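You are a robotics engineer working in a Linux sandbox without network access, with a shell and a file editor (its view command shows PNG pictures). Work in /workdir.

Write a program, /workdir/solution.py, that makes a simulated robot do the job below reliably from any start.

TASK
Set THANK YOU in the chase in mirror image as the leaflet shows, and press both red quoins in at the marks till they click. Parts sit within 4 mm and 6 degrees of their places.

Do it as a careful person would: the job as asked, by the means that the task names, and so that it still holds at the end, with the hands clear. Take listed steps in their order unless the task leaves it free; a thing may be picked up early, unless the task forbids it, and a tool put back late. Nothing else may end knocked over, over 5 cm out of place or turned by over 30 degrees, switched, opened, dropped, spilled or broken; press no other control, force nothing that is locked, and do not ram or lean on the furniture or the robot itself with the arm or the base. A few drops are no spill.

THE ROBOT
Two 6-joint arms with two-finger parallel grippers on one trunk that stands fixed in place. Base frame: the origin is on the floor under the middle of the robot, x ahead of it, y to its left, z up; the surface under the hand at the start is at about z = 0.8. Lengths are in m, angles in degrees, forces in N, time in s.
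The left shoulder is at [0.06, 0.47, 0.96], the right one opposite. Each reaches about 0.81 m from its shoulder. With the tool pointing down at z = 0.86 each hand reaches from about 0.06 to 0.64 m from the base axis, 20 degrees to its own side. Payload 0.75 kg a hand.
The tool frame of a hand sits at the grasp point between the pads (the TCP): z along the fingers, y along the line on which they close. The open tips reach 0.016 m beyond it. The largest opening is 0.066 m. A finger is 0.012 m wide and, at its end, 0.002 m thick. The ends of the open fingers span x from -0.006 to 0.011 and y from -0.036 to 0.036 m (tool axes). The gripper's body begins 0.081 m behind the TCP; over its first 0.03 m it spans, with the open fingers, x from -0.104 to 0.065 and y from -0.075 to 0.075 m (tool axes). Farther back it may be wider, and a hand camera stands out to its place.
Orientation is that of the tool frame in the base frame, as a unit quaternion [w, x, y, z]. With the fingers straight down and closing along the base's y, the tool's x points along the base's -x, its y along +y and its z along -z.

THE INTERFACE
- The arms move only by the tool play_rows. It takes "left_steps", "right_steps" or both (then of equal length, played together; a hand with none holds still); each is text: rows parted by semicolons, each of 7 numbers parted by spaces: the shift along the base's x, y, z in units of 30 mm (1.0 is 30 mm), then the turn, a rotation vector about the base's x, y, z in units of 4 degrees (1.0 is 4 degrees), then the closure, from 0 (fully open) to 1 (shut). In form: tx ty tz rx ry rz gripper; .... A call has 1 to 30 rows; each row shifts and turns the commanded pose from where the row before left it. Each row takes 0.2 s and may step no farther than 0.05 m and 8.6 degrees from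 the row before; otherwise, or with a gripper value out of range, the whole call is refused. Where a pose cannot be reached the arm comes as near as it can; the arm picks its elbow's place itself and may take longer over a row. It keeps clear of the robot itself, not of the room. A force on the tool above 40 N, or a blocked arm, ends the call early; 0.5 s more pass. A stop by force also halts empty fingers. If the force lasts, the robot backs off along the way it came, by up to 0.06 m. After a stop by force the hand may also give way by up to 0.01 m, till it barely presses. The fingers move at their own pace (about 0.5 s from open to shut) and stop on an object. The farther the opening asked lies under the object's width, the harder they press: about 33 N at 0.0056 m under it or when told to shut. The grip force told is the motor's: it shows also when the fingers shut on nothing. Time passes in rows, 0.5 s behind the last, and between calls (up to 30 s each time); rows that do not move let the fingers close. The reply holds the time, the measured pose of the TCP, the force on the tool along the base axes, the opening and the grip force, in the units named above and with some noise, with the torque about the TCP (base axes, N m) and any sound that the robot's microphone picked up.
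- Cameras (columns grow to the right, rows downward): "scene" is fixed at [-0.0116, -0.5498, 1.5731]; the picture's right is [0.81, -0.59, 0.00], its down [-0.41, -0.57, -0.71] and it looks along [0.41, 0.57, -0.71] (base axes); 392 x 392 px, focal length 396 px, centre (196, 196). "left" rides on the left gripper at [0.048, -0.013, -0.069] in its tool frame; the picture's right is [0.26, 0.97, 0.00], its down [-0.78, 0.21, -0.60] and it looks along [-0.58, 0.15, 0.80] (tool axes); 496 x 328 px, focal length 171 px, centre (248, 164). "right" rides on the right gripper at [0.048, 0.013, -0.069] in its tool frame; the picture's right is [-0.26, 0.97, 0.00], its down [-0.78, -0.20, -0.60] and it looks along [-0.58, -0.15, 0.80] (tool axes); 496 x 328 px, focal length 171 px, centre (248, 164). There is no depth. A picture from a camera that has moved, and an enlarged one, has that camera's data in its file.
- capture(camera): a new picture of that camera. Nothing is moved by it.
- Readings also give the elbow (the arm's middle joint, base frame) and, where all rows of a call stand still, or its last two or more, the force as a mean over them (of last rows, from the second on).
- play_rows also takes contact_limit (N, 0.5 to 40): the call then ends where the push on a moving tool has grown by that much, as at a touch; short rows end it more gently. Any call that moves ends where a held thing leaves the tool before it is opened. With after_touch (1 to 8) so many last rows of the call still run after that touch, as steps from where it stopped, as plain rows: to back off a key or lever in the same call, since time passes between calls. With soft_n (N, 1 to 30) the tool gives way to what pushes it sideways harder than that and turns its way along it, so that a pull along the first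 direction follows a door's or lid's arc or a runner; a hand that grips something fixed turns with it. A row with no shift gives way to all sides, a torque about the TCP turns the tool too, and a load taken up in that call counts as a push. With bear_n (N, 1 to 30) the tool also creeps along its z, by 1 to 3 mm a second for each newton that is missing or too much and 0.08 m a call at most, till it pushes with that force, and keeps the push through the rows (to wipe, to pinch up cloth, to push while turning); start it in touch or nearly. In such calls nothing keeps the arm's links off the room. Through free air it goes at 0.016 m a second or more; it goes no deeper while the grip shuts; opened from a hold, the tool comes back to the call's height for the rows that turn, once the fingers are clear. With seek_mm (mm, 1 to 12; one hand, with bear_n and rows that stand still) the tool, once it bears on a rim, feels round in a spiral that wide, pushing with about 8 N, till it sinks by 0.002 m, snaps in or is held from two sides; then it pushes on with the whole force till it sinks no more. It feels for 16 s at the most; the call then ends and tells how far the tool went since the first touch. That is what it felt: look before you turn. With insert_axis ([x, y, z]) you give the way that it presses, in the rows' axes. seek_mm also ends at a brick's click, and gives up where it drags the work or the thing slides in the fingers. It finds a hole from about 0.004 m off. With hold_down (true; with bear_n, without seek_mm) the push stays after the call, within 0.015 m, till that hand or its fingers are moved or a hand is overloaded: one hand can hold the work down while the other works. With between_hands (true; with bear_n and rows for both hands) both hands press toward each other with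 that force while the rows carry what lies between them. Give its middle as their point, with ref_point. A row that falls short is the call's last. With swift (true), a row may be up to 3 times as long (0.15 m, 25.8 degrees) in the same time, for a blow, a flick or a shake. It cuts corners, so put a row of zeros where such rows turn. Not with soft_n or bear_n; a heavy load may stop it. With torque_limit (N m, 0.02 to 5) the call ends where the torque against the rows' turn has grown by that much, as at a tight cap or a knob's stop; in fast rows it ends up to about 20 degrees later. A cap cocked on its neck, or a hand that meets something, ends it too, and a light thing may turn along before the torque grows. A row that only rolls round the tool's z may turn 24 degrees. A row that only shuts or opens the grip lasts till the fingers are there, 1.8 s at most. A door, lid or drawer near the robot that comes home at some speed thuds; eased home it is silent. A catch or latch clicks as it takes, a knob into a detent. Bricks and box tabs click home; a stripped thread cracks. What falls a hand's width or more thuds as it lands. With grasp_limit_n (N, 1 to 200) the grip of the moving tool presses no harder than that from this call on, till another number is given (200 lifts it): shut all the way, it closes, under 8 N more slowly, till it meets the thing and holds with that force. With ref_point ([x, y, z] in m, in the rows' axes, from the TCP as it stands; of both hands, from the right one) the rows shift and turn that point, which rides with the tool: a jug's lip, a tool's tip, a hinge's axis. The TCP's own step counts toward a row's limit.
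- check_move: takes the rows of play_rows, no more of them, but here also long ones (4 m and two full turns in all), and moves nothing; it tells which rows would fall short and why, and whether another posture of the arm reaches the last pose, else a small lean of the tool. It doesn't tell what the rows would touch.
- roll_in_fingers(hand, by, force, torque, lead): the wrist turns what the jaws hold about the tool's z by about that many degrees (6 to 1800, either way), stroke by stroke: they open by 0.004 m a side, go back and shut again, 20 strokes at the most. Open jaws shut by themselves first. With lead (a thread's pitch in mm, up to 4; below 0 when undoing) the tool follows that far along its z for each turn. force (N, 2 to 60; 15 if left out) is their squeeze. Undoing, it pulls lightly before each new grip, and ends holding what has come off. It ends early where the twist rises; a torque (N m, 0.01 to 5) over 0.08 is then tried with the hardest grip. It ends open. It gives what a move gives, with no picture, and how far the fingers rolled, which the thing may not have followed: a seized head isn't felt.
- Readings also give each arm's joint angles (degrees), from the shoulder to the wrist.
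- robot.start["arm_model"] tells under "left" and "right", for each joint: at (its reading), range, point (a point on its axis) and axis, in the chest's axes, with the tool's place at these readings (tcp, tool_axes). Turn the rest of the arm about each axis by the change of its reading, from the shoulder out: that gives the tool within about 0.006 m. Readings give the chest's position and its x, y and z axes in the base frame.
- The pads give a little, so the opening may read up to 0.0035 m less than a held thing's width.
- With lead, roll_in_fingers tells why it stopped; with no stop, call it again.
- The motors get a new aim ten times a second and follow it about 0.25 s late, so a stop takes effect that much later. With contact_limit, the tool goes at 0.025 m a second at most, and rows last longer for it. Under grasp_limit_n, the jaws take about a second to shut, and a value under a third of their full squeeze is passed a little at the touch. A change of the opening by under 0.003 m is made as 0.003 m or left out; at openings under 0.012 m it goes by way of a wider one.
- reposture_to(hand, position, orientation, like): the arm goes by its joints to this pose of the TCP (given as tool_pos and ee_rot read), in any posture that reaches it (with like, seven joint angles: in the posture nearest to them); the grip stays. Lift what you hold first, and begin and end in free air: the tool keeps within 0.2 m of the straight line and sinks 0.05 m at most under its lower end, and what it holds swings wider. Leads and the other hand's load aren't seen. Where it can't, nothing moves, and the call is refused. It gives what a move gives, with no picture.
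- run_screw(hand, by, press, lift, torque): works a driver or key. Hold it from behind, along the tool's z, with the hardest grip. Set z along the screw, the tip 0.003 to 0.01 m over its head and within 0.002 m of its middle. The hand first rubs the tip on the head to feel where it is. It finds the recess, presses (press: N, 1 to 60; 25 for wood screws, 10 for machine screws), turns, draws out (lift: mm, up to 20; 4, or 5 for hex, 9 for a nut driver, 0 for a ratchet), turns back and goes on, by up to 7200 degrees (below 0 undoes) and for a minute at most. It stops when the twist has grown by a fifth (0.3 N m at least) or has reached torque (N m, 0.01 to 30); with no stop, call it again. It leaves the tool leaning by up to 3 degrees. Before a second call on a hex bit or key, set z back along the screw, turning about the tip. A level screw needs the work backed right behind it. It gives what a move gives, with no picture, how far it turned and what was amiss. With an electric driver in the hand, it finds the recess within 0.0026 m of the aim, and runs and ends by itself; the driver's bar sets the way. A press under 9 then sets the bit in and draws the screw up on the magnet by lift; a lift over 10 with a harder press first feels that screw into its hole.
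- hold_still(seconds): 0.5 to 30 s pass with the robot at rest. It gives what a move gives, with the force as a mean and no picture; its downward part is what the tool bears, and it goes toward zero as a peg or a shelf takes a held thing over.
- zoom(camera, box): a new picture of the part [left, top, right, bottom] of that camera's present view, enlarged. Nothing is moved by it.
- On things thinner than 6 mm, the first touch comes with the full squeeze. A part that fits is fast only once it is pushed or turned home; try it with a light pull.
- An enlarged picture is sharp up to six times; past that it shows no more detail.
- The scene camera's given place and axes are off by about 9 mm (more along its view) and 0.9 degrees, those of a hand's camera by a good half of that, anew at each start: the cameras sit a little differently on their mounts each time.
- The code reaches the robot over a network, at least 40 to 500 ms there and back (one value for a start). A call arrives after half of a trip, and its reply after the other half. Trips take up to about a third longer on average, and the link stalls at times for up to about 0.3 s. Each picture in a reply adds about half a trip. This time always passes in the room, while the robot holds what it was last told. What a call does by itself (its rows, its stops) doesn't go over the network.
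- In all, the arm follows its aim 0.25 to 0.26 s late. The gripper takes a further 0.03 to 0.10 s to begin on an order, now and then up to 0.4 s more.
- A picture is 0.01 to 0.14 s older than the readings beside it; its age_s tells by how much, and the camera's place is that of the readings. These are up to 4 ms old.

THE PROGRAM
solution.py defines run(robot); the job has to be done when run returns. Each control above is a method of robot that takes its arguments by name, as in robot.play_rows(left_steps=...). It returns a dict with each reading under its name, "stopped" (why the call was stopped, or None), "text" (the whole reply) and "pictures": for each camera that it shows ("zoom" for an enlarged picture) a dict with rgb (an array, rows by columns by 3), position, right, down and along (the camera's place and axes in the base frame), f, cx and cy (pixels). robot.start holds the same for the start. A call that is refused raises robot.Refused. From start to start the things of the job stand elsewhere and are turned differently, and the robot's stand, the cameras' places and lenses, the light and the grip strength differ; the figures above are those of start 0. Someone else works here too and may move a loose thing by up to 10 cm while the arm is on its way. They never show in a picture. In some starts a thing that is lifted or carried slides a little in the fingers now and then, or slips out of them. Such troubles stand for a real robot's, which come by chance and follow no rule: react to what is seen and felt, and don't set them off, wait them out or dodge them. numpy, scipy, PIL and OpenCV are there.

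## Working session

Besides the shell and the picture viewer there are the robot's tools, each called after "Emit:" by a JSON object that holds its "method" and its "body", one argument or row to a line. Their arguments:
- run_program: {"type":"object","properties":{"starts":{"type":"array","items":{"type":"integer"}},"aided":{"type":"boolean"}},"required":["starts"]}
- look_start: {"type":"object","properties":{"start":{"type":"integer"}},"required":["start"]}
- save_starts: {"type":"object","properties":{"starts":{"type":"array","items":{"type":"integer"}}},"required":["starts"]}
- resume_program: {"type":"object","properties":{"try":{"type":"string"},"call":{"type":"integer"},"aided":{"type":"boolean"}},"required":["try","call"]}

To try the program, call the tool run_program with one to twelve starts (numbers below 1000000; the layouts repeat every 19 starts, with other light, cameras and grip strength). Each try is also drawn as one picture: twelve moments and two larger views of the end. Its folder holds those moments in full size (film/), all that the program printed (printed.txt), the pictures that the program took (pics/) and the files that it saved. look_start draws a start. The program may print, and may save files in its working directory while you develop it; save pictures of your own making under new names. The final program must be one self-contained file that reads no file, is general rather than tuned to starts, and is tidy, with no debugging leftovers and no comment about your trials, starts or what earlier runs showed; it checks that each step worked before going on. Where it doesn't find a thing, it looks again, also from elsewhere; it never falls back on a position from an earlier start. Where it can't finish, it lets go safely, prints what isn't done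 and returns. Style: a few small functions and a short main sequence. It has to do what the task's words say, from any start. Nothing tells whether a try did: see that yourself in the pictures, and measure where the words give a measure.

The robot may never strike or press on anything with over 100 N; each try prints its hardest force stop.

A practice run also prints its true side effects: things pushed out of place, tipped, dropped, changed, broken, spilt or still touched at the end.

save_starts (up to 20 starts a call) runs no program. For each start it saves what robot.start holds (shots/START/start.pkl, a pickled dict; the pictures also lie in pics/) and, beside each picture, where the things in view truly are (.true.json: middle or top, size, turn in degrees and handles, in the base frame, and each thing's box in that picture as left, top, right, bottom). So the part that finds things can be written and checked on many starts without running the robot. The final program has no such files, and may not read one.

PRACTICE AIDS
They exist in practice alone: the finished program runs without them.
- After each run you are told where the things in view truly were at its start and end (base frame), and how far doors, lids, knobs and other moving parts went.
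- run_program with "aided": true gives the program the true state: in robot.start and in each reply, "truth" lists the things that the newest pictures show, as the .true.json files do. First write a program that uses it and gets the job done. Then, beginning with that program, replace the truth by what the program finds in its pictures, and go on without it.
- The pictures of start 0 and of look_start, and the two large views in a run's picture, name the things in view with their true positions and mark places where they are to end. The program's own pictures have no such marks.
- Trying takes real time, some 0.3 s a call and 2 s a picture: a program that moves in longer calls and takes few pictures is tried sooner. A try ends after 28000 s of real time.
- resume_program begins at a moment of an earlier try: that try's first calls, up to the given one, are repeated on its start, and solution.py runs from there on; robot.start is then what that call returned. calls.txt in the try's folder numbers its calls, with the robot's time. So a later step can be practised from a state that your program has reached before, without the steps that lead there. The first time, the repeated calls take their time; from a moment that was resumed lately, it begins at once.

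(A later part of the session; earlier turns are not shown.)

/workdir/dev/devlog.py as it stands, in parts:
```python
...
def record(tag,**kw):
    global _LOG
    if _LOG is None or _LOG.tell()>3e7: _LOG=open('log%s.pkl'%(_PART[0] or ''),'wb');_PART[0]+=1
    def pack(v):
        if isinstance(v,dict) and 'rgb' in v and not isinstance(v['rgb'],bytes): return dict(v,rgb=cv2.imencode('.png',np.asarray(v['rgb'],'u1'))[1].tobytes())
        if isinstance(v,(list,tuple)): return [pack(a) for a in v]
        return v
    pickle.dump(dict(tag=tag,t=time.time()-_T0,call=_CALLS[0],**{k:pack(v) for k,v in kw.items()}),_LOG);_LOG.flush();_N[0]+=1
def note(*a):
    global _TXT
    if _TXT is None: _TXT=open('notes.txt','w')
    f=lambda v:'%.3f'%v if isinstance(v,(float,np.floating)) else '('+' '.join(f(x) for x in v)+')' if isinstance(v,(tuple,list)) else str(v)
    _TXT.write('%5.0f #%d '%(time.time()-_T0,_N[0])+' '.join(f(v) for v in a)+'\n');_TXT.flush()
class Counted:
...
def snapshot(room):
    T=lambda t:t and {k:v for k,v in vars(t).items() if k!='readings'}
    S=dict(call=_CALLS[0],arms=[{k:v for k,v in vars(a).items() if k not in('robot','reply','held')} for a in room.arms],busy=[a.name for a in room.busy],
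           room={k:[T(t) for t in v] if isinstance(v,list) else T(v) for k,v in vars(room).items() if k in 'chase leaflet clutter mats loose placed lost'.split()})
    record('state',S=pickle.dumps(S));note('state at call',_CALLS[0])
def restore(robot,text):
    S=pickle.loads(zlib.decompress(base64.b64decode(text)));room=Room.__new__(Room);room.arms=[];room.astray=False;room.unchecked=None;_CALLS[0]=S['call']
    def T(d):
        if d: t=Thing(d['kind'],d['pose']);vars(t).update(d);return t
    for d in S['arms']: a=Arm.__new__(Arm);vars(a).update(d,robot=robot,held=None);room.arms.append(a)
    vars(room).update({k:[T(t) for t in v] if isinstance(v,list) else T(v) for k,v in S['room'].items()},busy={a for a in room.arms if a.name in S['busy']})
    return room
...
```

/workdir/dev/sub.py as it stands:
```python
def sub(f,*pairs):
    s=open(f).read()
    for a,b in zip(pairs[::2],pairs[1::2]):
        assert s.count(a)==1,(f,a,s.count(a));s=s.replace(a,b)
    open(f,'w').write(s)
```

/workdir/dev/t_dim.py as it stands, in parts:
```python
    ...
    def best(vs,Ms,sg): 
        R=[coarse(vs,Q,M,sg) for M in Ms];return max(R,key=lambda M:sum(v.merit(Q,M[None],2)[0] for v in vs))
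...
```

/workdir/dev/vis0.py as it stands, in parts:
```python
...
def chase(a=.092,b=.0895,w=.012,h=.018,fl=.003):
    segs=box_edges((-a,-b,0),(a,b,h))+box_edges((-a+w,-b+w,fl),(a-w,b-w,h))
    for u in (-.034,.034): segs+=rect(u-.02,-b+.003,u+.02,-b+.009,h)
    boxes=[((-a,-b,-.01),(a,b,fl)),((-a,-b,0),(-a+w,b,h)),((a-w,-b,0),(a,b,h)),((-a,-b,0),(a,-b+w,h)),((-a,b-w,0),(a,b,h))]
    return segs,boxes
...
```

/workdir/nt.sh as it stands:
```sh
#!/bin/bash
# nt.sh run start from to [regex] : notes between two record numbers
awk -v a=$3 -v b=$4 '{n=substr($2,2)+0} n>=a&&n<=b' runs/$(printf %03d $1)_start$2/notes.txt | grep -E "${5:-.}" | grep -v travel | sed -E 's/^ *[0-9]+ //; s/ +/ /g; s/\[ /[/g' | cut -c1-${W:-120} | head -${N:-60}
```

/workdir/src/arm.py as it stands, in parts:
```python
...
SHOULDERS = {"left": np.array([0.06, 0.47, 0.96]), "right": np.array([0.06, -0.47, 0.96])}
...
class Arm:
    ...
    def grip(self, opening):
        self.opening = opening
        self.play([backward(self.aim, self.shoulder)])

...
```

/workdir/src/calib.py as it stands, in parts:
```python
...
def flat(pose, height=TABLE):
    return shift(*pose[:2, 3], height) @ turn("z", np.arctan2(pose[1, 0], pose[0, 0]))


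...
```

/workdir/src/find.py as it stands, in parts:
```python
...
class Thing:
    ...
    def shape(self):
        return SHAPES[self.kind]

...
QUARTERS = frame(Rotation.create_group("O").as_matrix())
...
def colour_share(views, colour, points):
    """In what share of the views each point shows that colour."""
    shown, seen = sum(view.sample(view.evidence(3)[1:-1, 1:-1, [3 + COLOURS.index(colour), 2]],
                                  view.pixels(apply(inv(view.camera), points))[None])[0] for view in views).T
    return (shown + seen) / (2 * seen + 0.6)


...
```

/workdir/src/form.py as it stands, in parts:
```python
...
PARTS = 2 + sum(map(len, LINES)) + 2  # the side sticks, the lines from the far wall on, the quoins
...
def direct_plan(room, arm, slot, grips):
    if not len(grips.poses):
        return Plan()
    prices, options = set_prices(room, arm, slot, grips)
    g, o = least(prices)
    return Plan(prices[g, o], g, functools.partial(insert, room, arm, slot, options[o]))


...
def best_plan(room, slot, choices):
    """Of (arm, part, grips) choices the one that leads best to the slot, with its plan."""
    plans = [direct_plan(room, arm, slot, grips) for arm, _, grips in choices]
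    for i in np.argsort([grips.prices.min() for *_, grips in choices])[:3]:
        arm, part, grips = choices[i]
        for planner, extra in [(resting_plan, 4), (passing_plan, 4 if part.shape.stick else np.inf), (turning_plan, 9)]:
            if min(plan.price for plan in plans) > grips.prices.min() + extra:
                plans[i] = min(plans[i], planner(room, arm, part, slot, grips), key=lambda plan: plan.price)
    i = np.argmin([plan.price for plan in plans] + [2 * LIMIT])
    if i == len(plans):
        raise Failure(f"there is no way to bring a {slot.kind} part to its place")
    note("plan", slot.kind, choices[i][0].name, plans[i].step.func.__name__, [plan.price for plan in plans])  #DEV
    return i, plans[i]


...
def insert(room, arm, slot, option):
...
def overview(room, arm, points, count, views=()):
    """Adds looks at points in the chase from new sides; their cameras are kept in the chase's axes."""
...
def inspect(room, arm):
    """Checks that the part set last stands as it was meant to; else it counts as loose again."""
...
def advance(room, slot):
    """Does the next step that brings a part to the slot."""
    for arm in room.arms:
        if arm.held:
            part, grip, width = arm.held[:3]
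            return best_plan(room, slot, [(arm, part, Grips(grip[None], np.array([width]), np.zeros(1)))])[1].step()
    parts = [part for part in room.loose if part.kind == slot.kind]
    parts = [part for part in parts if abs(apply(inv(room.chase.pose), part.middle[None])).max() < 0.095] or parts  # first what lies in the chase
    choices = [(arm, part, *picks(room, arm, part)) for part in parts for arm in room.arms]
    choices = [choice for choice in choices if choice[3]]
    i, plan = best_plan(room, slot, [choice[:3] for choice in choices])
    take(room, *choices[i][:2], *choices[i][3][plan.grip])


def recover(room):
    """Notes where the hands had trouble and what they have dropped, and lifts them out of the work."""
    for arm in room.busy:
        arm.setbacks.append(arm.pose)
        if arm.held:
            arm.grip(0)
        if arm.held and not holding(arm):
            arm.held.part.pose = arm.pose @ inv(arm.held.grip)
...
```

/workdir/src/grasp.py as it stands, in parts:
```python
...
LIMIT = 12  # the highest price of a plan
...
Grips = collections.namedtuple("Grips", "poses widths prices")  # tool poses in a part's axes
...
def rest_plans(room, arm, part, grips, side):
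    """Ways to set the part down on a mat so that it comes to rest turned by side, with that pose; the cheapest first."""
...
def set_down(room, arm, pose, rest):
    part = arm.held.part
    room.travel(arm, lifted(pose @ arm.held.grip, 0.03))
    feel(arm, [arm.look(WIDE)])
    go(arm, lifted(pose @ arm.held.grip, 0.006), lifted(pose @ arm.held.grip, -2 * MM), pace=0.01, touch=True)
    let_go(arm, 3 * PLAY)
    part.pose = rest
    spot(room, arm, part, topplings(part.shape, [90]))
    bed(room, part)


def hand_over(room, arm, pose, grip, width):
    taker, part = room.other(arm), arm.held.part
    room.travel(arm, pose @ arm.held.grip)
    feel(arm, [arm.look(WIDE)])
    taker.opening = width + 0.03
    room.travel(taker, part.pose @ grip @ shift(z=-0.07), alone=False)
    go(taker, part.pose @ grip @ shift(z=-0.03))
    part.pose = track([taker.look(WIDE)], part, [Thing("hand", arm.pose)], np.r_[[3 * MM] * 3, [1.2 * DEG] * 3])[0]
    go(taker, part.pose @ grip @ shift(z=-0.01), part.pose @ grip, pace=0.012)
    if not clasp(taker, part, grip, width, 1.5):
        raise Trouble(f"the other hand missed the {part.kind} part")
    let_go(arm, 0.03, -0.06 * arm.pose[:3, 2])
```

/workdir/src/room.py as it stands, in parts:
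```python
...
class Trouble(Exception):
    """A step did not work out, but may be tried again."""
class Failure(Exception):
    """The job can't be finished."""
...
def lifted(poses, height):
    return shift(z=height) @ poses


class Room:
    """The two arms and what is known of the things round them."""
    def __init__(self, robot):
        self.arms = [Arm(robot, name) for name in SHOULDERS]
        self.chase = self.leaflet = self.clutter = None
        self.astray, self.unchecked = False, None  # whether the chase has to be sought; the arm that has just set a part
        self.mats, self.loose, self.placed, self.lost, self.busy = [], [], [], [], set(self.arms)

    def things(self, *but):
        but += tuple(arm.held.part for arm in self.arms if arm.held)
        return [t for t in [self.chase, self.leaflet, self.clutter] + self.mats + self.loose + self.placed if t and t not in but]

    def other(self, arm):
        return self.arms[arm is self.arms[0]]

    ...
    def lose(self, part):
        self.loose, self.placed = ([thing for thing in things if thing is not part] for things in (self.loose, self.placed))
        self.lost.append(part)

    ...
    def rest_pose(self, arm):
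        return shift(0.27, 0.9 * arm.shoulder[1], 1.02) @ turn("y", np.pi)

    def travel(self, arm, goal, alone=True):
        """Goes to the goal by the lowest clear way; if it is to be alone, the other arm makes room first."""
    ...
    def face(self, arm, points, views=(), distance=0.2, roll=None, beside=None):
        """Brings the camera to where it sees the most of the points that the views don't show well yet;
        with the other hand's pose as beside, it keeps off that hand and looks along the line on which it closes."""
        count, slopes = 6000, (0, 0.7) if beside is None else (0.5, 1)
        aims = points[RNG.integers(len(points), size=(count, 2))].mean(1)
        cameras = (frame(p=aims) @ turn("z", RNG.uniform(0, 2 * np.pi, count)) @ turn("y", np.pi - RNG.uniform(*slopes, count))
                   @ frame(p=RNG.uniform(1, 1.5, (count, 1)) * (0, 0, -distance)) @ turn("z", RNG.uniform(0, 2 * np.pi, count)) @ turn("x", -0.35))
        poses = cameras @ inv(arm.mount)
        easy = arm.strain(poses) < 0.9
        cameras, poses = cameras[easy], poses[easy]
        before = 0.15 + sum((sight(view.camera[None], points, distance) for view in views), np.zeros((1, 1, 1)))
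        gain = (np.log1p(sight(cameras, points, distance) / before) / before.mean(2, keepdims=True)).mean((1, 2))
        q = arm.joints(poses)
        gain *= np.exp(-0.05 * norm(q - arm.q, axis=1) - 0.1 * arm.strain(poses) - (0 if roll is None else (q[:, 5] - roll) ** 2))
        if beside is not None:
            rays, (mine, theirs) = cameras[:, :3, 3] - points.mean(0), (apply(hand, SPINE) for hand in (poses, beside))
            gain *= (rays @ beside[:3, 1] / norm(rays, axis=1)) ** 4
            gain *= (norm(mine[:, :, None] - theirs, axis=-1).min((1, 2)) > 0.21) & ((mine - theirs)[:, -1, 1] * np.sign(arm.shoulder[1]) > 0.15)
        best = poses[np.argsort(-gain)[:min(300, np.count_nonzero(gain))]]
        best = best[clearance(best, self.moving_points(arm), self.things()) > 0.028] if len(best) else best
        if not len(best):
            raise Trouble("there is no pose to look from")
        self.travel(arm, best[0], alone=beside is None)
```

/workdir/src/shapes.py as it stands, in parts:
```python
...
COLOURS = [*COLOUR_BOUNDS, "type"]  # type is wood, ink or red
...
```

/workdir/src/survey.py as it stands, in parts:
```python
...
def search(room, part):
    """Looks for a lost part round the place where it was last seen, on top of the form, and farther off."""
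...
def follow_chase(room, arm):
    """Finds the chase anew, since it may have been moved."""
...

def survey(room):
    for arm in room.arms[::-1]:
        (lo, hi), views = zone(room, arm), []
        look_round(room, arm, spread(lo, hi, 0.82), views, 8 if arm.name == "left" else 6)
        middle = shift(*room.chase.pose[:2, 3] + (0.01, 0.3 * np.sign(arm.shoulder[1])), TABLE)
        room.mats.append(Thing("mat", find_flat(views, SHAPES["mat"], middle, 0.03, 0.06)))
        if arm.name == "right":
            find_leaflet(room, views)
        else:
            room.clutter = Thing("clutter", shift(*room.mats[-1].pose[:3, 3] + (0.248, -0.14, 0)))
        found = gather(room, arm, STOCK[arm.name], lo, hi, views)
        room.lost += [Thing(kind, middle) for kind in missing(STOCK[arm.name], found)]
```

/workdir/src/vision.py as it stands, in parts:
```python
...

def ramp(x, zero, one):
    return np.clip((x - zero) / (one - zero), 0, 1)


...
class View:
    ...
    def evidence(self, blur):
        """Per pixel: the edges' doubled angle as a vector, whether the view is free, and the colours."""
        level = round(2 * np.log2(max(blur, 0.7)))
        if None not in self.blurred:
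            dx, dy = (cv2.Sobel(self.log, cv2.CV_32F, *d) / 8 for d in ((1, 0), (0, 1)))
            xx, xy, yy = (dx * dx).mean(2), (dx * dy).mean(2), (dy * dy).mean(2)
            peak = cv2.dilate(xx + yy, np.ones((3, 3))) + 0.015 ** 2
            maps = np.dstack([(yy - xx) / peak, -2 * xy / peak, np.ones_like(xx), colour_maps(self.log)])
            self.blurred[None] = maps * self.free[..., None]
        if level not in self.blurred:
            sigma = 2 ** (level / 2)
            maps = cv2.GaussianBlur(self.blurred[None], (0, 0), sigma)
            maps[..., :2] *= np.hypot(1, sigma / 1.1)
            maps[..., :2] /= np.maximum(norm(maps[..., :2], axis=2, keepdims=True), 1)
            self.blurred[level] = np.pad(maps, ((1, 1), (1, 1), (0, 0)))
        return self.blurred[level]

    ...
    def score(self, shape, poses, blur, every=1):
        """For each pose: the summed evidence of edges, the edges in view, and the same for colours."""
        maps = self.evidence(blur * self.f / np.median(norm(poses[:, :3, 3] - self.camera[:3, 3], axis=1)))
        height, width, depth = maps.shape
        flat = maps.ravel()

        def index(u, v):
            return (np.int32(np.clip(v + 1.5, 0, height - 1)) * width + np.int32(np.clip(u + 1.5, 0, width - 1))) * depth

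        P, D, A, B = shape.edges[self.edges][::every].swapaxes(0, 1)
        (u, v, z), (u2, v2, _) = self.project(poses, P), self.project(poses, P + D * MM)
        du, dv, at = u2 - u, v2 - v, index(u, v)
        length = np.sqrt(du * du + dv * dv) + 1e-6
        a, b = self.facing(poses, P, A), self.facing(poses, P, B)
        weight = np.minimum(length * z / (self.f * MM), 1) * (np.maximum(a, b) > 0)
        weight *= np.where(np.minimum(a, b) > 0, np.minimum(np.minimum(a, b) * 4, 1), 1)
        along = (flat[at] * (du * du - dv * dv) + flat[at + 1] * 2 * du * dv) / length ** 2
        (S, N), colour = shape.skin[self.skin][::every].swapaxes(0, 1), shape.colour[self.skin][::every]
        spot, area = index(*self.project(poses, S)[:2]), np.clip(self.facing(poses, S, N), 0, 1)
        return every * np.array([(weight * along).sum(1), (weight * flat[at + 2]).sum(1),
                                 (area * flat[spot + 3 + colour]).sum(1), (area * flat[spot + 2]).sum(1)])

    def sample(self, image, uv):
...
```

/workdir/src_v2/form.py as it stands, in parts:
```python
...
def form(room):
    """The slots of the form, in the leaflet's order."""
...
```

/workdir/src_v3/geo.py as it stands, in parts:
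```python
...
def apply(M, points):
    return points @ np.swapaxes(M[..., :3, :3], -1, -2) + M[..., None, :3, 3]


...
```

```bash
cd /workdir && cat > tmp/e.py <<'EOF'
import sys;sys.path.insert(0,'dev')
from sub import sub
sub('src/room.py',
'''        if not len(best):
            raise Trouble("there is no pose to look from")
        self.travel(arm, best[0], alone=beside is None)
''','''        note("face", arm.name, len(best), beside is not None) if beside is not None or not len(best) else 0  #DEV
        if len(best):
            self.travel(arm, best[0], alone=beside is None)
        elif beside is None:
            raise Trouble("there is no pose to look from")
''',
'''        self.mats, self.loose,''','''        self.detours = 0  # how often the present part has been set down or passed on
        self.mats, self.loose,''')
sub('src/grasp.py',
'''    part = arm.held.part
    room.travel(arm, lifted(pose @ arm.held.grip, 0.03))
''','''    part = arm.held.part
    room.detours += 1
    room.travel(arm, lifted(pose @ arm.held.grip, 0.03))
''',
'''    taker, part = room.other(arm), arm.held.part
''','''    taker, part = room.other(arm), arm.held.part
    room.detours += 1
''')
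sub('src/form.py',
'''            if min(plan.price for plan in plans) > grips.prices.min() + extra:
                plans[i] = min(plans[i], planner(room, arm, part, slot, grips), key=lambda plan: plan.price)
    i = np.argmin([plan.price for plan in plans] + [2 * LIMIT])
    if i == len(plans):
        raise Failure(f"there is no way to bring a {slot.kind} part to its place")
''','''            if min(plan.price for plan in plans) > grips.prices.min() + extra + toll:
                plan = planner(room, arm, part, slot, grips)
                plans[i] = min(plans[i], plan._replace(price=plan.price + toll), key=lambda plan: plan.price)
    i = np.argmin([plan.price for plan in plans] + [2 * LIMIT + toll])
    if i == len(plans):
        for part in [part for part in room.things() if part.kind == slot.kind and part in room.loose]:
            room.lose(part)
        raise Trouble(f"there is no way to bring a {slot.kind} part to its place")
''',
'''    plans = [direct_plan(room, arm, slot, grips) for arm, _, grips in choices]
''','''    plans, toll = [direct_plan(room, arm, slot, grips) for arm, _, grips in choices], max(room.detours - 1, 0)
''',
'''    for arm in room.arms:
        arm.setbacks = []
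    for _ in range(20):
        try:
            if room.astray:
                follow_chase(room, max(room.arms, key=lambda arm: (bool(arm.held), arm in room.busy)))
            while room.lost:
                search(room, room.lost[0])
            if len(room.placed) == count:
                advance(room, slot)
            if room.unchecked:
                inspect(room, room.unchecked)
            if len(room.placed) > count:
                return
        except Trouble as trouble:
            note("TROUBLE", trouble)  #DEV
            recover(room)
    raise Failure(f"no {slot.kind} part got to its place")
''','''    room.detours = 0
    for arm in room.arms:
        arm.setbacks = []
    for _ in range(30):
        try:
            if room.astray:
                follow_chase(room, max(room.arms, key=lambda arm: (bool(arm.held), arm in room.busy)))
            while room.lost:
                search(room, room.lost[0])
            if len(room.placed) == count:
                advance(room, slot)
            if room.unchecked:
                inspect(room, room.unchecked)
            if len(room.placed) > count:
                return
        except Trouble as trouble:
            note("TROUBLE", trouble)  #DEV
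            recover(room)
    raise Failure(f"no {slot.kind} part got to its place")
''')
sub('src/survey.py',
'''def survey(room):
    for arm in room.arms[::-1]:
''','''def survey(room):
    room.mats, room.loose, room.lost = [], [], []
    for arm in room.arms[::-1]:
''')
EOF
python3 tmp/e.py && cat > src/main.py <<'EOF'
from form import *  #DEVIMPORT


# ---------------------------------------------------------------- the job

def persist(room, step):
    for _ in range(3):
        try:
            return step(room)
        except Trouble as trouble:
            note("TROUBLE", trouble)  #DEV
            recover(room)
    raise Failure(f"the step '{step.__name__}' did not succeed")


def retire(room):
    """Sets down what is still held and takes both hands out of the work."""
    for arm in room.arms:
        if arm.held:
            grips = Grips(arm.held.grip[None], np.array([arm.held.width]), np.zeros(1))
            plans = [plan for side in QUARTERS for plan, _ in itertools.islice(rest_plans(room, arm, arm.held.part, grips, side), 1)]
            if plans:
                min(plans, key=lambda plan: plan.price).step()
    for arm in list(room.busy):
        room.travel(arm, room.rest_pose(arm), alone=False)


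def run(robot):
    room = Room(robot)
    room = Room(Counted(robot))  #DEV
    record('start',start={k:v for k,v in robot.start.items() if k!='pictures'},pics=[robot.start['pictures'][h] for h in SHOULDERS])  #DEV
    for step in (calibrate, survey, *[set_next] * PARTS):
        try:
            persist(room, step)
            record('cal',chase=room.chase.pose) if step is calibrate else snapshot(room)  #DEV
        except (Failure, robot.Refused) as failure:
            print(f"Not done: {failure}; {PARTS - len(room.placed)} of {PARTS} parts are not set, and the form is not locked.")
            break
        except Exception as e: note(traceback.format_exc());print('error',e);break  #DEV
    try: overview(room,room.arms[0],apply(room.chase.pose,room.chase.shape.hull),2)  #DEV
    except Exception: pass  #DEV
    try:
        persist(room, retire)
    except (Failure, robot.Refused) as failure:
        print(f"The hands are not clear: {failure}.")
    print(len(room.placed),round(time.time()-_T0))  #DEV
EOF
sed -i 's/room.astray=False;room.unchecked=None/room.astray=False;room.unchecked=None;room.detours=0/' dev/devlog.py
./mk.sh src/main.py && cp -r tmp/oldF tmp/oldF_keep 2>/dev/null; ls tmp/oldF | head -3; mkdir -p tmp/newF; cp tmp/F*r.pkl tmp/newF/; cp tmp/oldF/F*r.pkl tmp/; time python3 dev/t_plan.py "range(19)" 5
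```

```text
F0l.pkl
F0r.pkl
F10l.pkl
1 si:rt29r18 si:r bo:r42t-29r10 sp:r56r10 T:l70t29r10 H:l70r10 A:l70 N:l70 K:l70 sp:rx33 he:l29t37 Y:(5)Sl29t29 O:l29 U:l29 he:l29 sp:r bo:r bl:r qu:l qu:(6)l
0 si:l si:rx-62 bo:Hl10x-33 sp:r49t-37x-33 T:l62 H:l62 A:l62 N:l62 K:l62 sp:rt-37 he:l21 Y:l21 O:l21 U:l21 he:l21t-29r10 sp:rt-29 bo:rx-33 bl:r qu:l qu:Sl
2 si:lr10 si:r bo:r10t-29x33 sp:r28t-29 T:l41 H:l41 A:l41 N:l41 K:l41 sp:r he:l20 Y:l20 O:l20 U:l20 he:l20 sp:r bo:r bl:r qu:(8)(7)Sl qu:(9)(6)Sl
3 si:lr10 si:r bo:r10t-29 sp:r28 T:l41 H:l41 A:l41 N:l41 K:l41 sp:r he:l20 Y:l20 O:l20 U:l20 he:l20 sp:r bo:r bl:r qu:l qu:Sl
5 si:lr10 si:rx-41 bo:r38t-29x33 sp:r56t-29 T:l69 H:l69 A:l69 N:l69 K:l69 sp:rt-29 he:l20 Y:l20 O:l20 U:Sl20 he:(6)Sl20 sp:r bo:FAIL bl:rx-33 qu:Sl qu:Sl
4 si:rt-37x63r18 si:rt29r10 bo:r10t-29 sp:r29t-29x33 K:(5)Sl58t-37r10 N:l58t-29r10 A:l58t-37 H:l58t-29 T:l58t-29 sp:Hlt-37x-33 he:l29t-37r10 U:Sl29t-37 O:l29t-29 Y:Sl29t-29 he:l29r20 sp:FAIL bo:Hl bl:Hlx33 qu:(9)(8)L(5)l qu:(10)(8)L(5)Sl
7 si:rt37x43r18 si:rx-41 bo:r42t-29x33r10 sp:r57x-33r10 T:l70t29r10 H:l70t29r10 A:Sl70r10 N:l70r10 K:l70 sp:(7)Srt-37 he:l29t37 Y:l29t45 O:l29t29 U:l29 he:l29r10 sp:rx34 bo:r bl:r qu:Sl qu:(8)(8)L(7)(5)Sl
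6 si:lr10 si:Hlr10 bo:l10t-29 sp:l29t-29 K:l42 N:l42 A:l42t-37r10 H:l42 T:l42 sp:Sl he:l20 U:l20t-37r10 O:l20 Y:l20 he:l20 sp:Hlt-45 bo:lt-45 bl:(6)(5)Hlx33 qu:(8)(8)LSl qu:(8)(8)LSl
9 si:rr18 si:r bo:r10 sp:r29 T:l45 H:l45 A:l45 N:l45t29 K:l45 sp:r he:l25 Y:l25 O:l25 U:l25 he:l25 sp:Hl bo:r bl:r qu:Sl qu:(7)(7)Sl
10 si:rr18 si:r bo:r10t-29 sp:r28 T:l45 H:l45 A:l45 N:l45 K:l45 sp:r he:l24 Y:l24 O:l24 U:l24 he:l24 sp:r bo:r bl:r qu:Sl qu:Sl
8 si:rr10 si:r bo:r10 sp:r29 K:l46t-29 N:l46 A:l46 H:l46 T:l46r20 sp:Hlt-45 he:l24r10 U:Sl24 O:l24 Y:l24 he:(9)(8)LSl24 sp:Hlt-45 bo:Hl bl:Hlx33 qu:l qu:(5)Sl
12 si:Hlt29r10 si:rx61 bo:r42t-29x33r10 sp:r57t-29r10 T:l70r20 H:l70t29r10 A:l70r10 N:l70r10 K:l70r20 sp:rt-29x33 he:l21t37r10 Y:l21t45r10 O:l21t29r10 U:l21r10 he:l21t29 sp:rx-33 bo:r bl:r qu:l qu:(8)(6)Sl
13 si:Hlx-40 si:rx-41 bo:r42t-37x-33 sp:r56t-29r10 T:l69r20 H:l69r10 A:Sl69r10 N:l69r10 K:l69r10 sp:rt-29x-33 he:l20r20 Y:l20t29r10 O:l20r10 U:l20r10 he:l20r10 sp:rt-29 bo:r bl:r qu:l qu:(8)(8)Ll
11 si:lt29r10 si:Hlt-29r10 bo:Hl10x33 sp:l29t37 T:l45 H:l45 A:l45r10 N:l45 K:l45 sp:rt-45x33 he:l20 Y:l20 O:l20 U:l20 he:l20 sp:Hlx33 bo:rt-37 bl:rt-29 qu:Sl qu:(8)(8)LSl
15 si:rr18 si:r bo:r10 sp:r29 T:l49t29 H:l49 A:l49 N:l49 K:l49r20 sp:r he:l28t29 Y:l28t29 O:l28 U:l28 he:(9)(8)LSl28 sp:r bo:r bl:r qu:l qu:l
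14 si:Hlr10 si:rx-41 bo:r42t-29x33r10 sp:r56t-29r10 T:(5)Sl73t29 H:l73 A:l73t29 N:l73 K:l73 sp:rt-29x33 he:l28t29 Y:FAIL O:l28 U:l28 he:l28 sp:r bo:Hlx-33 bl:r qu:(8)(8)LSl qu:(9)(8)L(6)Sl
16 si:rt29x42r18 si:r bo:r14t-37x-33 sp:r37t-29 T:l53 H:l53 A:(6)l53r10 N:l53 K:l53 sp:rx-33 he:l24 Y:l24 O:l24 U:l24 he:l24 sp:r bo:r bl:r qu:Sl qu:Sl
18 si:rr10 si:r bo:r10 sp:r29 T:l46r10 H:l46 A:Sl46 N:l46 K:l46 sp:r he:l25 Y:l25 O:l25 U:l25 he:l25 sp:r bo:r bl:r qu:l qu:Sl
17 si:Hlt29r10 si:rx62 bo:(5)r42t-29x33r20 sp:r56x-33r20 T:l70t37r10 H:l70t37r10 A:Sl70t29r10 N:l70r10 K:(5)(5)Sl70r20 sp:Hlt37x33 he:l21t37r10 Y:l21t29r10 O:l21t29r10 U:l21r10 he:l21r20 sp:rt-37 bo:Hlx33 bl:r qu:Sl qu:(9)(6)Sl
real	1m57.213s
user	3m45.978s
sys	0m2.161s
```

Emit:
{"method": "run_program", "body": {
  "starts": [134,137,139,140,141,145]
}}

```text
start 134: the program ran to its end; ended at 1749 s after 604 calls; force stops 2, the hardest at 40 N; side effects: none; picture: runs/029_start134/film.png
truly, at the start (base frame, m): printing chase middle [0.507, 0.004, 0.809], turned -87.0 degrees; letter t block middle [0.587, 0.295, 0.82], turned -91.0 degrees; letter h block middle [0.511, 0.458, 0.82], turned -155.0 degrees; letter a block middle [0.421, 0.171, 0.818], turned 104.0 degrees; letter n block middle [0.537, 0.203, 0.82], turned 160.0 degrees; letter k block middle [0.431, 0.312, 0.82], turned -104.0 degrees; heart block middle [0.487, 0.199, 0.82], turned -84.0 degrees; letter y block middle [0.646, 0.182, 0.816], turned -163.0 degrees; letter o block middle [0.555, 0.141, 0.817], turned 19.0 degrees; letter u block middle [0.539, 0.368, 0.82], turned 26.0 degrees; heart block middle [0.422, 0.243, 0.818], turned 64.0 degrees; long side stick middle [0.53, -0.13, 0.817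], turned 0.0 degrees; long side stick middle [0.53, -0.33, 0.817], turned 0.0 degrees; diamond border middle [0.53, -0.21, 0.82], turned 0.0 degrees; diamond border middle [0.463, -0.426, 0.82], turned 27.0 degrees; pale spacer stick middle [0.472, -0.182, 0.817], turned 179.0 degrees
truly, at the end (base frame, m): printing chase middle [0.512, 0.006, 0.809], turned -86.0 degrees; letter t block middle [0.553, -0.044, 0.82], turned -86.0 degrees; letter h block middle [0.552, -0.019, 0.82], turned -86.0 degrees; letter a block middle [0.55, 0.008, 0.82], turned -86.0 degrees; letter n block middle [0.548, 0.036, 0.82], turned 94.0 degrees; letter k block middle [0.546, 0.062, 0.82], turned -86.0 degrees; heart block middle [0.509, -0.048, 0.82], turned -86.0 degrees; letter y block middle [0.508, -0.02, 0.82], turned -86.0 degrees; letter o block middle [0.506, 0.007, 0.82], turned -86.0 degrees; letter u block middle [0.504, 0.033, 0.82], turned -86.0 degrees; heart block middle [0.502, 0.059, 0.82], turned -86.0 degrees; long side stick middle [0.507, 0.08, 0.817], turned 4.0 degrees; long side stick middle [0.517, -0.067, 0.817], turned -176.0 degrees; diamond border middle [0.472, 0.003, 0.82], turned 94.0 degrees; diamond border middle [0.583, 0.012, 0.82], turned -86.0 degrees; pale spacer stick middle [0.572, 0.011, 0.817], turned -86.0 degrees
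20 2355

start 137: the program did not end by itself; ended at 161 s after 67 calls; force stops 0; side effects: none; picture: runs/029_start137/film.png
truly, at the start (base frame, m): printing chase middle [0.543, 0.021, 0.809], turned -179.0 degrees; letter t block middle [0.597, 0.395, 0.82], turned -151.0 degrees; letter h block middle [0.631, 0.299, 0.82], turned 60.0 degrees; letter a block middle [0.526, 0.268, 0.82], turned -163.0 degrees; letter n block middle [0.54, 0.416, 0.82], turned 157.0 degrees; letter k block middle [0.677, 0.21, 0.82], turned 97.0 degrees; heart block middle [0.481, 0.359, 0.82], turned -131.0 degrees; letter y block middle [0.696, 0.155, 0.816], turned 80.0 degrees; letter o block middle [0.471, 0.212, 0.818], turned -72.0 degrees; letter u block middle [0.453, 0.275, 0.813], turned 8.0 degrees; heart block middle [0.566, 0.478, 0.817], turned 9.0 degrees; long side stick middle [0.58, -0.13, 0.817], turned 0.0 degrees; long side stick middle [0.608, -0.329, 0.817], turned 179.0 degrees; diamond border middle [0.459, -0.219, 0.806], turned 86.0 degrees; diamond border middle [0.58, -0.41, 0.82], turned 0.0 degrees; pale spacer stick middle [0.58, -0.17, 0.817], turned 0.0 degrees
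truly, at the end (base frame, m): printing chase middle [0.543, 0.021, 0.809], turned -179.0 degrees; letter h block middle [0.631, 0.299, 0.82], turned 60.0 degrees; letter a block middle [0.526, 0.268, 0.82], turned -163.0 degrees; letter n block middle [0.54, 0.416, 0.82], turned 157.0 degrees; letter k block middle [0.677, 0.21, 0.82], turned 97.0 degrees; heart block middle [0.481, 0.359, 0.82], turned -131.0 degrees; letter y block middle [0.696, 0.155, 0.816], turned 80.0 degrees; letter o block middle [0.471, 0.212, 0.818], turned -72.0 degrees; letter u block middle [0.453, 0.275, 0.813], turned 8.0 degrees; heart block middle [0.566, 0.478, 0.817], turned 9.0 degrees; long side stick middle [0.58, -0.13, 0.817], turned 0.0 degrees; long side stick middle [0.608, -0.329, 0.817], turned 179.0 degrees; diamond border middle [0.459, -0.219, 0.806], turned 86.0 degrees; diamond border middle [0.58, -0.41, 0.82], turned 0.0 degrees; pale spacer stick middle [0.58, -0.17, 0.817], turned 0.0 degrees; pale spacer stick middle [0.58, -0.29, 0.817], turned 0.0 degrees

start 139: the program ran to its end; ended at 1590 s after 601 calls; force stops 0; side effects: none; picture: runs/029_start139/film.png
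truly, at the start (base frame, m): printing chase middle [0.475, 0.171, 0.809], turned 89.0 degrees; letter t block middle [0.471, 0.446, 0.82], turned -86.0 degrees; letter h block middle [0.5, 0.549, 0.82], turned -133.0 degrees; letter a block middle [0.596, 0.46, 0.817], turned -162.0 degrees; letter n block middle [0.42, 0.376, 0.82], turned -97.0 degrees; letter k block middle [0.439, 0.517, 0.82], turned -133.0 degrees; heart block middle [0.467, 0.634, 0.816], turned -136.0 degrees; letter y block middle [0.532, 0.456, 0.82], turned 135.0 degrees; letter o block middle [0.472, 0.324, 0.82], turned 178.0 degrees; letter u block middle [0.595, 0.515, 0.817], turned -136.0 degrees; heart block middle [0.412, 0.419, 0.82], turned -90.0 degrees; long side stick middle [0.47, 0.014, 0.817], turned -3.0 degrees; long side stick middle [0.461, -0.186, 0.817], turned -3.0 degrees; diamond border middle [0.466, -0.066, 0.82], turned -3.0 degrees; diamond border middle [0.565, -0.096, 0.82], turned -88.0 degrees; pale spacer stick middle [0.447, -0.025, 0.817], turned -173.0 degrees
truly, at the end (base frame, m): printing chase middle [0.473, 0.172, 0.809], turned 89.0 degrees; letter t block middle [0.435, 0.225, 0.82], turned 89.0 degrees; letter h block middle [0.435, 0.199, 0.82], turned -91.0 degrees; letter a block middle [0.435, 0.172, 0.82], turned 89.0 degrees; letter n block middle [0.435, 0.145, 0.82], turned 89.0 degrees; letter k block middle [0.434, 0.118, 0.82], turned 89.0 degrees; heart block middle [0.479, 0.224, 0.82], turned 89.0 degrees; letter y block middle [0.479, 0.197, 0.82], turned 89.0 degrees; letter o block middle [0.479, 0.17, 0.82], turned -91.0 degrees; letter u block middle [0.479, 0.144, 0.82], turned 89.0 degrees; heart block middle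 [0.478, 0.118, 0.82], turned 89.0 degrees; long side stick middle [0.472, 0.098, 0.817], turned -1.0 degrees; long side stick middle [0.474, 0.245, 0.817], turned 179.0 degrees; diamond border middle [0.401, 0.171, 0.82], turned -91.0 degrees; diamond border middle [0.512, 0.171, 0.82], turned -91.0 degrees; pale spacer stick middle [0.413, 0.171, 0.817], turned 89.0 degrees
20 1972

start 140: the program ran to its end; ended at 1276 s after 490 calls; force stops 0; side effects: none; picture: runs/029_start140/film.png
truly, at the start (base frame, m): printing chase middle [0.534, 0.01, 0.809], turned -89.0 degrees; letter t block middle [0.509, 0.244, 0.82], turned 8.0 degrees; letter h block middle [0.445, 0.4, 0.82], turned -27.0 degrees; letter a block middle [0.623, 0.335, 0.82], turned -118.0 degrees; letter n block middle [0.43, 0.263, 0.82], turned -74.0 degrees; letter k block middle [0.527, 0.429, 0.82], turned -90.0 degrees; heart block middle [0.45, 0.145, 0.817], turned -156.0 degrees; letter y block middle [0.645, 0.19, 0.815], turned -7.0 degrees; letter o block middle [0.53, 0.179, 0.82], turned -156.0 degrees; letter u block middle [0.529, 0.32, 0.82], turned -45.0 degrees; heart block middle [0.529, 0.473, 0.82], turned -1.0 degrees; long side stick middle [0.522, -0.127, 0.817], turned 2.0 degrees; long side stick middle [0.527, -0.327, 0.817], turned 2.0 degrees; diamond border middle [0.524, -0.207, 0.82], turned 2.0 degrees; diamond border middle [0.529, -0.407, 0.82], turned 2.0 degrees; pale spacer stick middle [0.641, -0.227, 0.809], turned -92.0 degrees
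truly, at the end (base frame, m): printing chase middle [0.537, 0.009, 0.809], turned -89.0 degrees; letter t block middle [0.576, -0.045, 0.82], turned -89.0 degrees; letter h block middle [0.575, -0.019, 0.82], turned 91.0 degrees; letter a block middle [0.575, 0.008, 0.82], turned -89.0 degrees; letter n block middle [0.574, 0.036, 0.82], turned 91.0 degrees; letter k block middle [0.574, 0.063, 0.82], turned -89.0 degrees; heart block middle [0.532, -0.044, 0.82], turned -89.0 degrees; letter y block middle [0.531, -0.018, 0.82], turned -89.0 degrees; letter o block middle [0.531, 0.009, 0.82], turned 91.0 degrees; letter u block middle [0.53, 0.036, 0.82], turned -89.0 degrees; heart block middle [0.53, 0.062, 0.82], turned -89.0 degrees; long side stick middle [0.536, 0.083, 0.817], turned 1.0 degrees; long side stick middle [0.538, -0.064, 0.817], turned -179.0 degrees; diamond border middle [0.608, 0.009, 0.82], turned 91.0 degrees; diamond border middle [0.497, 0.009, 0.82], turned -89.0 degrees; pale spacer stick middle [0.509, 0.009, 0.817], turned -89.0 degrees
20 1646

start 141: the program did not end by itself; ended at 144 s after 55 calls; force stops 0; side effects: none; picture: runs/029_start141/film.png
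truly, at the start (base frame, m): printing chase middle [0.458, 0.015, 0.809], turned 174.0 degrees; letter t block middle [0.574, 0.292, 0.82], turned -40.0 degrees; letter h block middle [0.41, 0.198, 0.82], turned -3.0 degrees; letter a block middle [0.461, 0.274, 0.82], turned -19.0 degrees; letter n block middle [0.473, 0.459, 0.82], turned -24.0 degrees; letter k block middle [0.488, 0.348, 0.82], turned -94.0 degrees; heart block middle [0.509, 0.226, 0.82], turned -6.0 degrees; letter y block middle [0.4, 0.325, 0.82], turned 129.0 degrees; letter o block middle [0.505, 0.157, 0.819], turned -147.0 degrees; letter u block middle [0.609, 0.453, 0.814], turned 78.0 degrees; heart block middle [0.614, 0.239, 0.813], turned 14.0 degrees; long side stick middle [0.48, -0.13, 0.817], turned 0.0 degrees; long side stick middle [0.48, -0.33, 0.817], turned 0.0 degrees; diamond border middle [0.369, -0.309, 0.812], turned -91.0 degrees; diamond border middle [0.447, -0.446, 0.816], turned 164.0 degrees; pale spacer stick middle [0.42, -0.163, 0.817], turned -2.0 degrees
truly, at the end (base frame, m): printing chase middle [0.458, 0.015, 0.809], turned 174.0 degrees; letter t block middle [0.574, 0.292, 0.82], turned -40.0 degrees; letter h block middle [0.41, 0.198, 0.82], turned -3.0 degrees; letter a block middle [0.461, 0.274, 0.82], turned -19.0 degrees; letter n block middle [0.473, 0.459, 0.82], turned -24.0 degrees; letter k block middle [0.488, 0.348, 0.82], turned -94.0 degrees; heart block middle [0.509, 0.226, 0.82], turned -6.0 degrees; letter y block middle [0.4, 0.325, 0.82], turned 129.0 degrees; letter o block middle [0.505, 0.157, 0.819], turned -147.0 degrees; letter u block middle [0.609, 0.453, 0.814], turned 78.0 degrees; heart block middle [0.614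, 0.239, 0.813], turned 14.0 degrees; long side stick middle [0.48, -0.13, 0.817], turned 0.0 degrees; long side stick middle [0.48, -0.33, 0.817], turned 0.0 degrees; diamond border middle [0.369, -0.309, 0.812], turned -91.0 degrees; diamond border middle [0.447, -0.446, 0.816], turned 164.0 degrees; pale spacer stick middle [0.42, -0.163, 0.817], turned -2.0 degrees

start 145: the program ran to its end; ended at 2122 s after 937 calls; force stops 6, the hardest at 44 N; side effects: none; picture: runs/029_start145/film.png
truly, at the start (base frame, m): printing chase middle [0.546, 0.015, 0.809], turned -92.0 degrees; letter t block middle [0.453, 0.22, 0.82], turned 130.0 degrees; letter h block middle [0.443, 0.385, 0.82], turned 111.0 degrees; letter a block middle [0.535, 0.149, 0.82], turned 69.0 degrees; letter n block middle [0.508, 0.305, 0.82], turned -109.0 degrees; letter k block middle [0.622, 0.316, 0.82], turned -112.0 degrees; heart block middle [0.564, 0.307, 0.82], turned 33.0 degrees; letter y block middle [0.647, 0.466, 0.816], turned -73.0 degrees; letter o block middle [0.511, 0.459, 0.82], turned -94.0 degrees; letter u block middle [0.447, 0.332, 0.82], turned 129.0 degrees; heart block middle [0.587, 0.146, 0.82], turned 11.0 degrees; long side stick middle [0.539, -0.162, 0.817], turned 1.0 degrees; long side stick middle [0.443, -0.36, 0.817], turned 97.0 degrees; diamond border middle [0.539, -0.242, 0.82], turned 1.0 degrees; diamond border middle [0.541, -0.442, 0.82], turned 1.0 degrees; pale spacer stick middle [0.539, -0.202, 0.817], turned 1.0 degrees
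truly, at the end (base frame, m): printing chase middle [0.551, 0.019, 0.809], turned -90.0 degrees; letter t block middle [0.589, -0.034, 0.82], turned -90.0 degrees; letter h block middle [0.589, -0.009, 0.82], turned -90.0 degrees; letter a block middle [0.589, 0.018, 0.82], turned -90.0 degrees; letter n block middle [0.589, 0.046, 0.82], turned 90.0 degrees; letter k block middle [0.589, 0.073, 0.82], turned -90.0 degrees; heart block middle [0.545, -0.034, 0.82], turned -90.0 degrees; letter y block middle [0.545, -0.007, 0.82], turned -90.0 degrees; letter o block middle [0.545, 0.02, 0.82], turned 90.0 degrees; letter u block middle [0.545, 0.046, 0.82], turned -90.0 degrees; heart block middle [0.545, 0.072, 0.82], turned -90.0 degrees; long side stick middle [0.551, -0.054, 0.817], turned 0.0 degrees; long side stick middle [0.551, 0.093, 0.817], turned 0.0 degrees; diamond border middle [0.622, 0.02, 0.82], turned 90.0 degrees; diamond border middle [0.512, 0.019, 0.82], turned -90.0 degrees; pale spacer stick middle [0.611, 0.02, 0.817], turned 90.0 degrees
20 2962
```

```bash
cd /workdir; for s in 137 141; do echo == $s; ls runs/029_start$s; tail -n 8 runs/029_start$s/printed.txt | cut -c1-300; tail -n 6 runs/029_start$s/notes.txt | cut -c1-200; tail -n 2 runs/029_start$s/calls.txt | cut -c1-200; done; free -m
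```

```text
== 137
calls.txt
film
film.png
log.pkl
notes.txt
pics
printed.txt
solution.py
  143 #60 gather missing () unsure (U)
  143 #60 travel left [0. 0. 0. 0. 0.]
  153 #62 travel left [0. 0. 0. 0. 0.]
  158 #64 gather missing () unsure (U)
  158 #64 travel left [0. 0. 0. 0. 0.]
  160 #66 travel left [0.4488 0.     0.     0.     0.    ]
66 160.7 s play_rows
67 160.8 s zoom
== 141
calls.txt
film
film.png
log.pkl
notes.txt
pics
printed.txt
solution.py
  127 #49 gather missing (border) unsure ()
  127 #49 travel right [0. 0. 0. 0. 0.]
  131 #51 travel right [0. 0. 0. 0. 0.]
  134 #53 travel right [0. 0. 0. 0. 0.]
  153 #55 gather missing (border) unsure ()
  153 #55 travel right [0. 0. 0. 0. 0.]
54 132.6 s zoom
55 143.9 s play_rows
               total        used        free      shared  buff/cache   available
Mem:            3984         306        3722          13         158        3678
Swap:              0           0           0
```

```bash
cd /workdir && for s in 134 139 140 145; do echo == $s; N=45 W=130 ./nt.sh 29 $s 0 99999 'TROUBLE|JUMP|HEARD|=====|face [a-z]+ 0' | awk '/=====/{h=$0;next}{if(h)print h;h="";print}'; done 2>&1 | head -120
```

```text
== 134
#150 ===== border 2
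#175 TROUBLE the border part did not go in
#192 TROUBLE the border part did not go in
#555 ===== heart 14
#575 TROUBLE the heart part did not go in
#586 TROUBLE the heart part did not go in
#595 track heart [-0.2 -1.4 -3. 2. 1.4 -1.3] 0.486 gain [19. -1. 6. -0. -14.] JUMP1
#597 TROUBLE the heart part did not go in
#608 TROUBLE the heart part did not go in
#619 TROUBLE the heart part did not go in
#768 ===== quoin 18
#788 HEARD (heard: snap)
#790 ===== quoin 19
#826 track quoin [0. 17.5 9.1 30.4 -0. 0.2] 0.627 gain [10. 14. 5. 14. 24.] JUMP5
#827 HEARD (stopped in row 4 (left hand): the force on the tool passed its limit at 40 N (the readings are from after the stop); t
#853 track quoin [-0.1 2.2 4.4 21.5 -0.5 -0.6] 0.334 gain [15. 10. 4. 16. 12.] JUMP4
#857 track quoin [-0.3 1.1 6. 18.1 0.1 0.8] 0.373 gain [14. -5. 11. 18. 10.] JUMP4
#858 HEARD (stopped in row 18 (left hand): the force on the tool passed its limit at 40 N (the readings are from after the stop); 
#859 TROUBLE the left arm was stopped
#868 TROUBLE the quoin part is not where it was
#906 HEARD (heard: snap)
== 139
#83 ===== side 0
#113 track side [-0.2 1.5 1.2 -0.1 -0.8 -0.2] 0.646 gain [19. -9. 2. -4. -7.] JUMP1
#206 ===== border 2
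#214 track border [-0.3 -2.1 0.6 -3.5 1.3 -2.1] 0.556 gain [23. -68. -36. -36. -54.] JUMP1
#231 TROUBLE the border part did not go in
#295 ===== K 4
#299 TROUBLE the K part is not where it was
#673 ===== border 16
#682 track border [-0.5 -1.7 1.9 -1.8 -1.2 -2.6] 0.570 gain [21. -41. -17. -27. -42.] JUMP1
#730 ===== blue 17
#738 track blue [0.3 -1.7 1.7 -3.7 3.3 -3.6] 0.685 gain [29. -11. -9. 6. -4.] JUMP1
#792 ===== quoin 18
#847 HEARD (heard: snap)
#849 ===== quoin 19
#904 HEARD (heard: snap)
== 140
#667 ===== quoin 18
#705 HEARD (heard: snap)
#707 ===== quoin 19
#762 HEARD (heard: snap)
== 145
#61 ===== side 0
#99 TROUBLE the side part did not go in
#181 ===== border 2
#206 TROUBLE the border part did not go in
#355 ===== N 7
#373 track N [-2. -0. 2.4 0.1 13.6 -0.9] 0.540 gain [16. -19. -3. 21. -2.] JUMP4
#375 TROUBLE the N part did not go in
#720 ===== quoin 18
#730 HEARD (stopped in row 4 (left hand): the held thing left the tool; the commanded pose is now the measured one)
#731 TROUBLE the left arm was stopped on its way
#760 track quoin [0.2 -4.9 -3.3 -4.1 0.1 0.3] 0.590 gain [16. -2. 2. 2. -7.] JUMP1
#766 HEARD (heard: snap)
#768 ===== quoin 19
#814 HEARD (stopped in row 4 (left hand): the force on the tool passed its limit at 40 N (the readings are from after the stop); t
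#877 TROUBLE the quoin does not snap
#906 HEARD (stopped in row 3 (left hand): the force on the tool passed its limit at 40 N (the readings are from after the stop); t
#933 HEARD (stopped in row 4 (left hand): the force on the tool passed its limit at 40 N (the readings are from after the stop); t
#960 TROUBLE the quoin does not snap
#1016 HEARD (stopped in row 3 (left hand): the force on the tool passed its limit at 40 N (the readings are from after the stop); 
#1043 TROUBLE the quoin does not snap
#1081 HEARD (stopped in row 3 (left hand): the force on the tool passed its limit at 40 N (the readings are from after the stop); 
#1126 TROUBLE the quoin does not snap
#1173 HEARD (stopped in row 3 (left hand): the force on the tool passed its limit at 44 N (the readings are from after the stop); 
#1209 TROUBLE the quoin does not snap
#1210 HEARD (stopped in row 27 (left hand): the held thing left the tool; the commanded pose is now the measured one)
#1211 TROUBLE the left arm was stopped on its way
#1246 HEARD (heard: snap)
```

```bash
cd /workdir
cat > tmp/e.py <<'EOF'
import sys;sys.path.insert(0,'dev')
from sub import sub
sub('src/vision.py',
'''whether the view is free, and the colours."""''','''whether the view is free, and the colours; all times FULL."""''',
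'''            self.blurred[None] = maps * self.free[..., None]
''','''            self.blurred[None] = np.int8(np.round(FULL * maps * self.free[..., None]))
''',
'''            maps = cv2.GaussianBlur(self.blurred[None], (0, 0), sigma)
''','''            maps = cv2.GaussianBlur(np.float32(self.blurred[None]), (0, 0), sigma)
''',
'''keepdims=True), 1)
            self.blurred[level] = np.pad(maps, ((1, 1), (1, 1), (0, 0)))
''','''keepdims=True) / FULL, 1)
            self.blurred[level] = np.pad(np.int8(np.round(maps)), ((1, 1), (1, 1), (0, 0)))
''',
'''        along = (flat[at] * (du * du - dv * dv) + flat[at + 1] * 2 * du * dv) / length ** 2
''','''        along = (flat[at] * (du * du - dv * dv) + flat[at + 1] * (2 * du * dv)) / length ** 2
''',
'''        return every * np.array([(weight * along).sum(1), (weight * flat[at + 2]).sum(1),
                                 (area * flat[spot + 3 + colour]).sum(1), (area * flat[spot + 2]).sum(1)])
''','''        return np.array([(weight * along).sum(1), (weight * flat[at + 2]).sum(1),
                         (area * flat[spot + 3 + colour]).sum(1), (area * flat[spot + 2]).sum(1)]) * (every / FULL)
''',
'''def ramp(x, zero, one):''','''FULL = 127  # evidence is kept in signed bytes


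def ramp(x, zero, one):''')
sub('src/find.py','''view.evidence(3)[1:-1, 1:-1, [3 + COLOURS.index(colour), 2]],''','''view.evidence(3)[1:-1, 1:-1, [3 + COLOURS.index(colour), 2]] / FULL,''')
EOF
python3 tmp/e.py; python3 dev/t_mem.py; N=60 W=150 ./nt.sh 29 134 790 910 'lock|bear|unsn|inserted|plan|TROUBLE|HEARD|clasp|JUMP'
```

```text
start 91
views 136 6 (328, 496, 3)
found 300 9.70107913017273 [7, 6, 7, 6, 6, 6] 93.52512
#790 plan quoin left insert (6.123)
#795 clasp quoin 30.600 [0.4 0.7 -1.1 -0. 0.1 0.3]
#799 plan quoin left insert (3.164)
#809 inserted quoin (1.571 0 0) rise 0.430 0.702 [1.9 2.1 3.6 0.4 -0.2 -0. ]
#809 lock [1.8897 1.9417 0.5659] [0.1095 0.2708 0.2715]
#809 bear 35 False [-10.3736 -0.279 -14.4058]
#813 unsnapped [0.8075 -7.5155 -12.2827] [0.1584 1.5602 0.7972]
#818 lock [4.1767 -6.3203 0.1877] [0.3032 0.5521 0.2651]
#818 bear 35 False [-2.099 3.8868 -13.3022]
#822 unsnapped [-0.9832 -8.6759 -12.3697] [0.1468 1.3352 0.7 ]
#826 track quoin [0. 17.5 9.1 30.4 -0. 0.2] 0.627 gain [10. 14. 5. 14. 24.] JUMP5
#827 lock [1.7819 7.6365 9.103 ] [0.315 19.4761 11.713 ]
#827 HEARD (stopped in row 4 (left hand): the force on the tool passed its limit at 40 N (the readings are from after the stop); the commanded pose is
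#827 bear 45 False [-10.3794 1.7855 -15.2192]
#831 unsnapped [2.4067 -1.2253 -2.3559] [0.1718 18.2386 10.4104]
#836 lock [6.7095 -1.9064 11.7816] [1.1177 0.7862 1.692 ]
#836 bear 45 False [-25.5672 5.5365 -45.9172]
#840 unsnapped [1.6441 -25.1767 -26.0729] [0.8018 3.3578 1.8101]
#845 lock [6.1968 0.5628 8.5114] [0.6745 0.5619 0.8403]
#845 bear 45 False [-10.4632 4.9936 -24.0746]
#849 unsnapped [3.7794 -7.1366 -4.0453] [1.6288 3.7564 1.7421]
#853 track quoin [-0.1 2.2 4.4 21.5 -0.5 -0.6] 0.334 gain [15. 10. 4. 16. 12.] JUMP4
#854 lock [3.1788 -2.0455 12.3355] [0.9704 14.1398 8.1959]
#854 bear 45 False [-12.8221 5.4645 -26.2376]
#857 track quoin [-0.3 1.1 6. 18.1 0.1 0.8] 0.373 gain [14. -5. 11. 18. 10.] JUMP4
#858 unsnapped [2.8048 -18.9037 -0.1449] [0.9177 25.0619 15.6224]
#858 HEARD (stopped in row 18 (left hand): the force on the tool passed its limit at 40 N (the readings are from after the stop); the commanded pose i
#859 TROUBLE the left arm was stopped
#859 plan quoin left set_down (3.530)
#868 TROUBLE the quoin part is not where it was
#878 plan quoin left insert (4.541)
#883 clasp quoin 30.600 [1.2 -1.5 1. 0.3 0. -0.1]
#887 plan quoin left insert (2.467)
#897 inserted quoin (1.571 0 0) rise 3.752 4.065 [1.3 1.7 6.9 1.1 -0.1 -0.7]
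#897 lock [1.2334 1.3623 3.9068] [0.2071 1.1404 0.3134]
#897 bear 35 False [-0.6094 -1.8004 -4.0313]
#901 unsnapped [4.3621 2.023 2.9857] [0.6237 1.2842 0.6412]
#906 lock [0.7935 0.1417 2.5113] [0.1077 0.5698 0.1293]
#906 HEARD (heard: snap)
#906 bear 29 True [-0.194 -0.1242 -2.1713]
```

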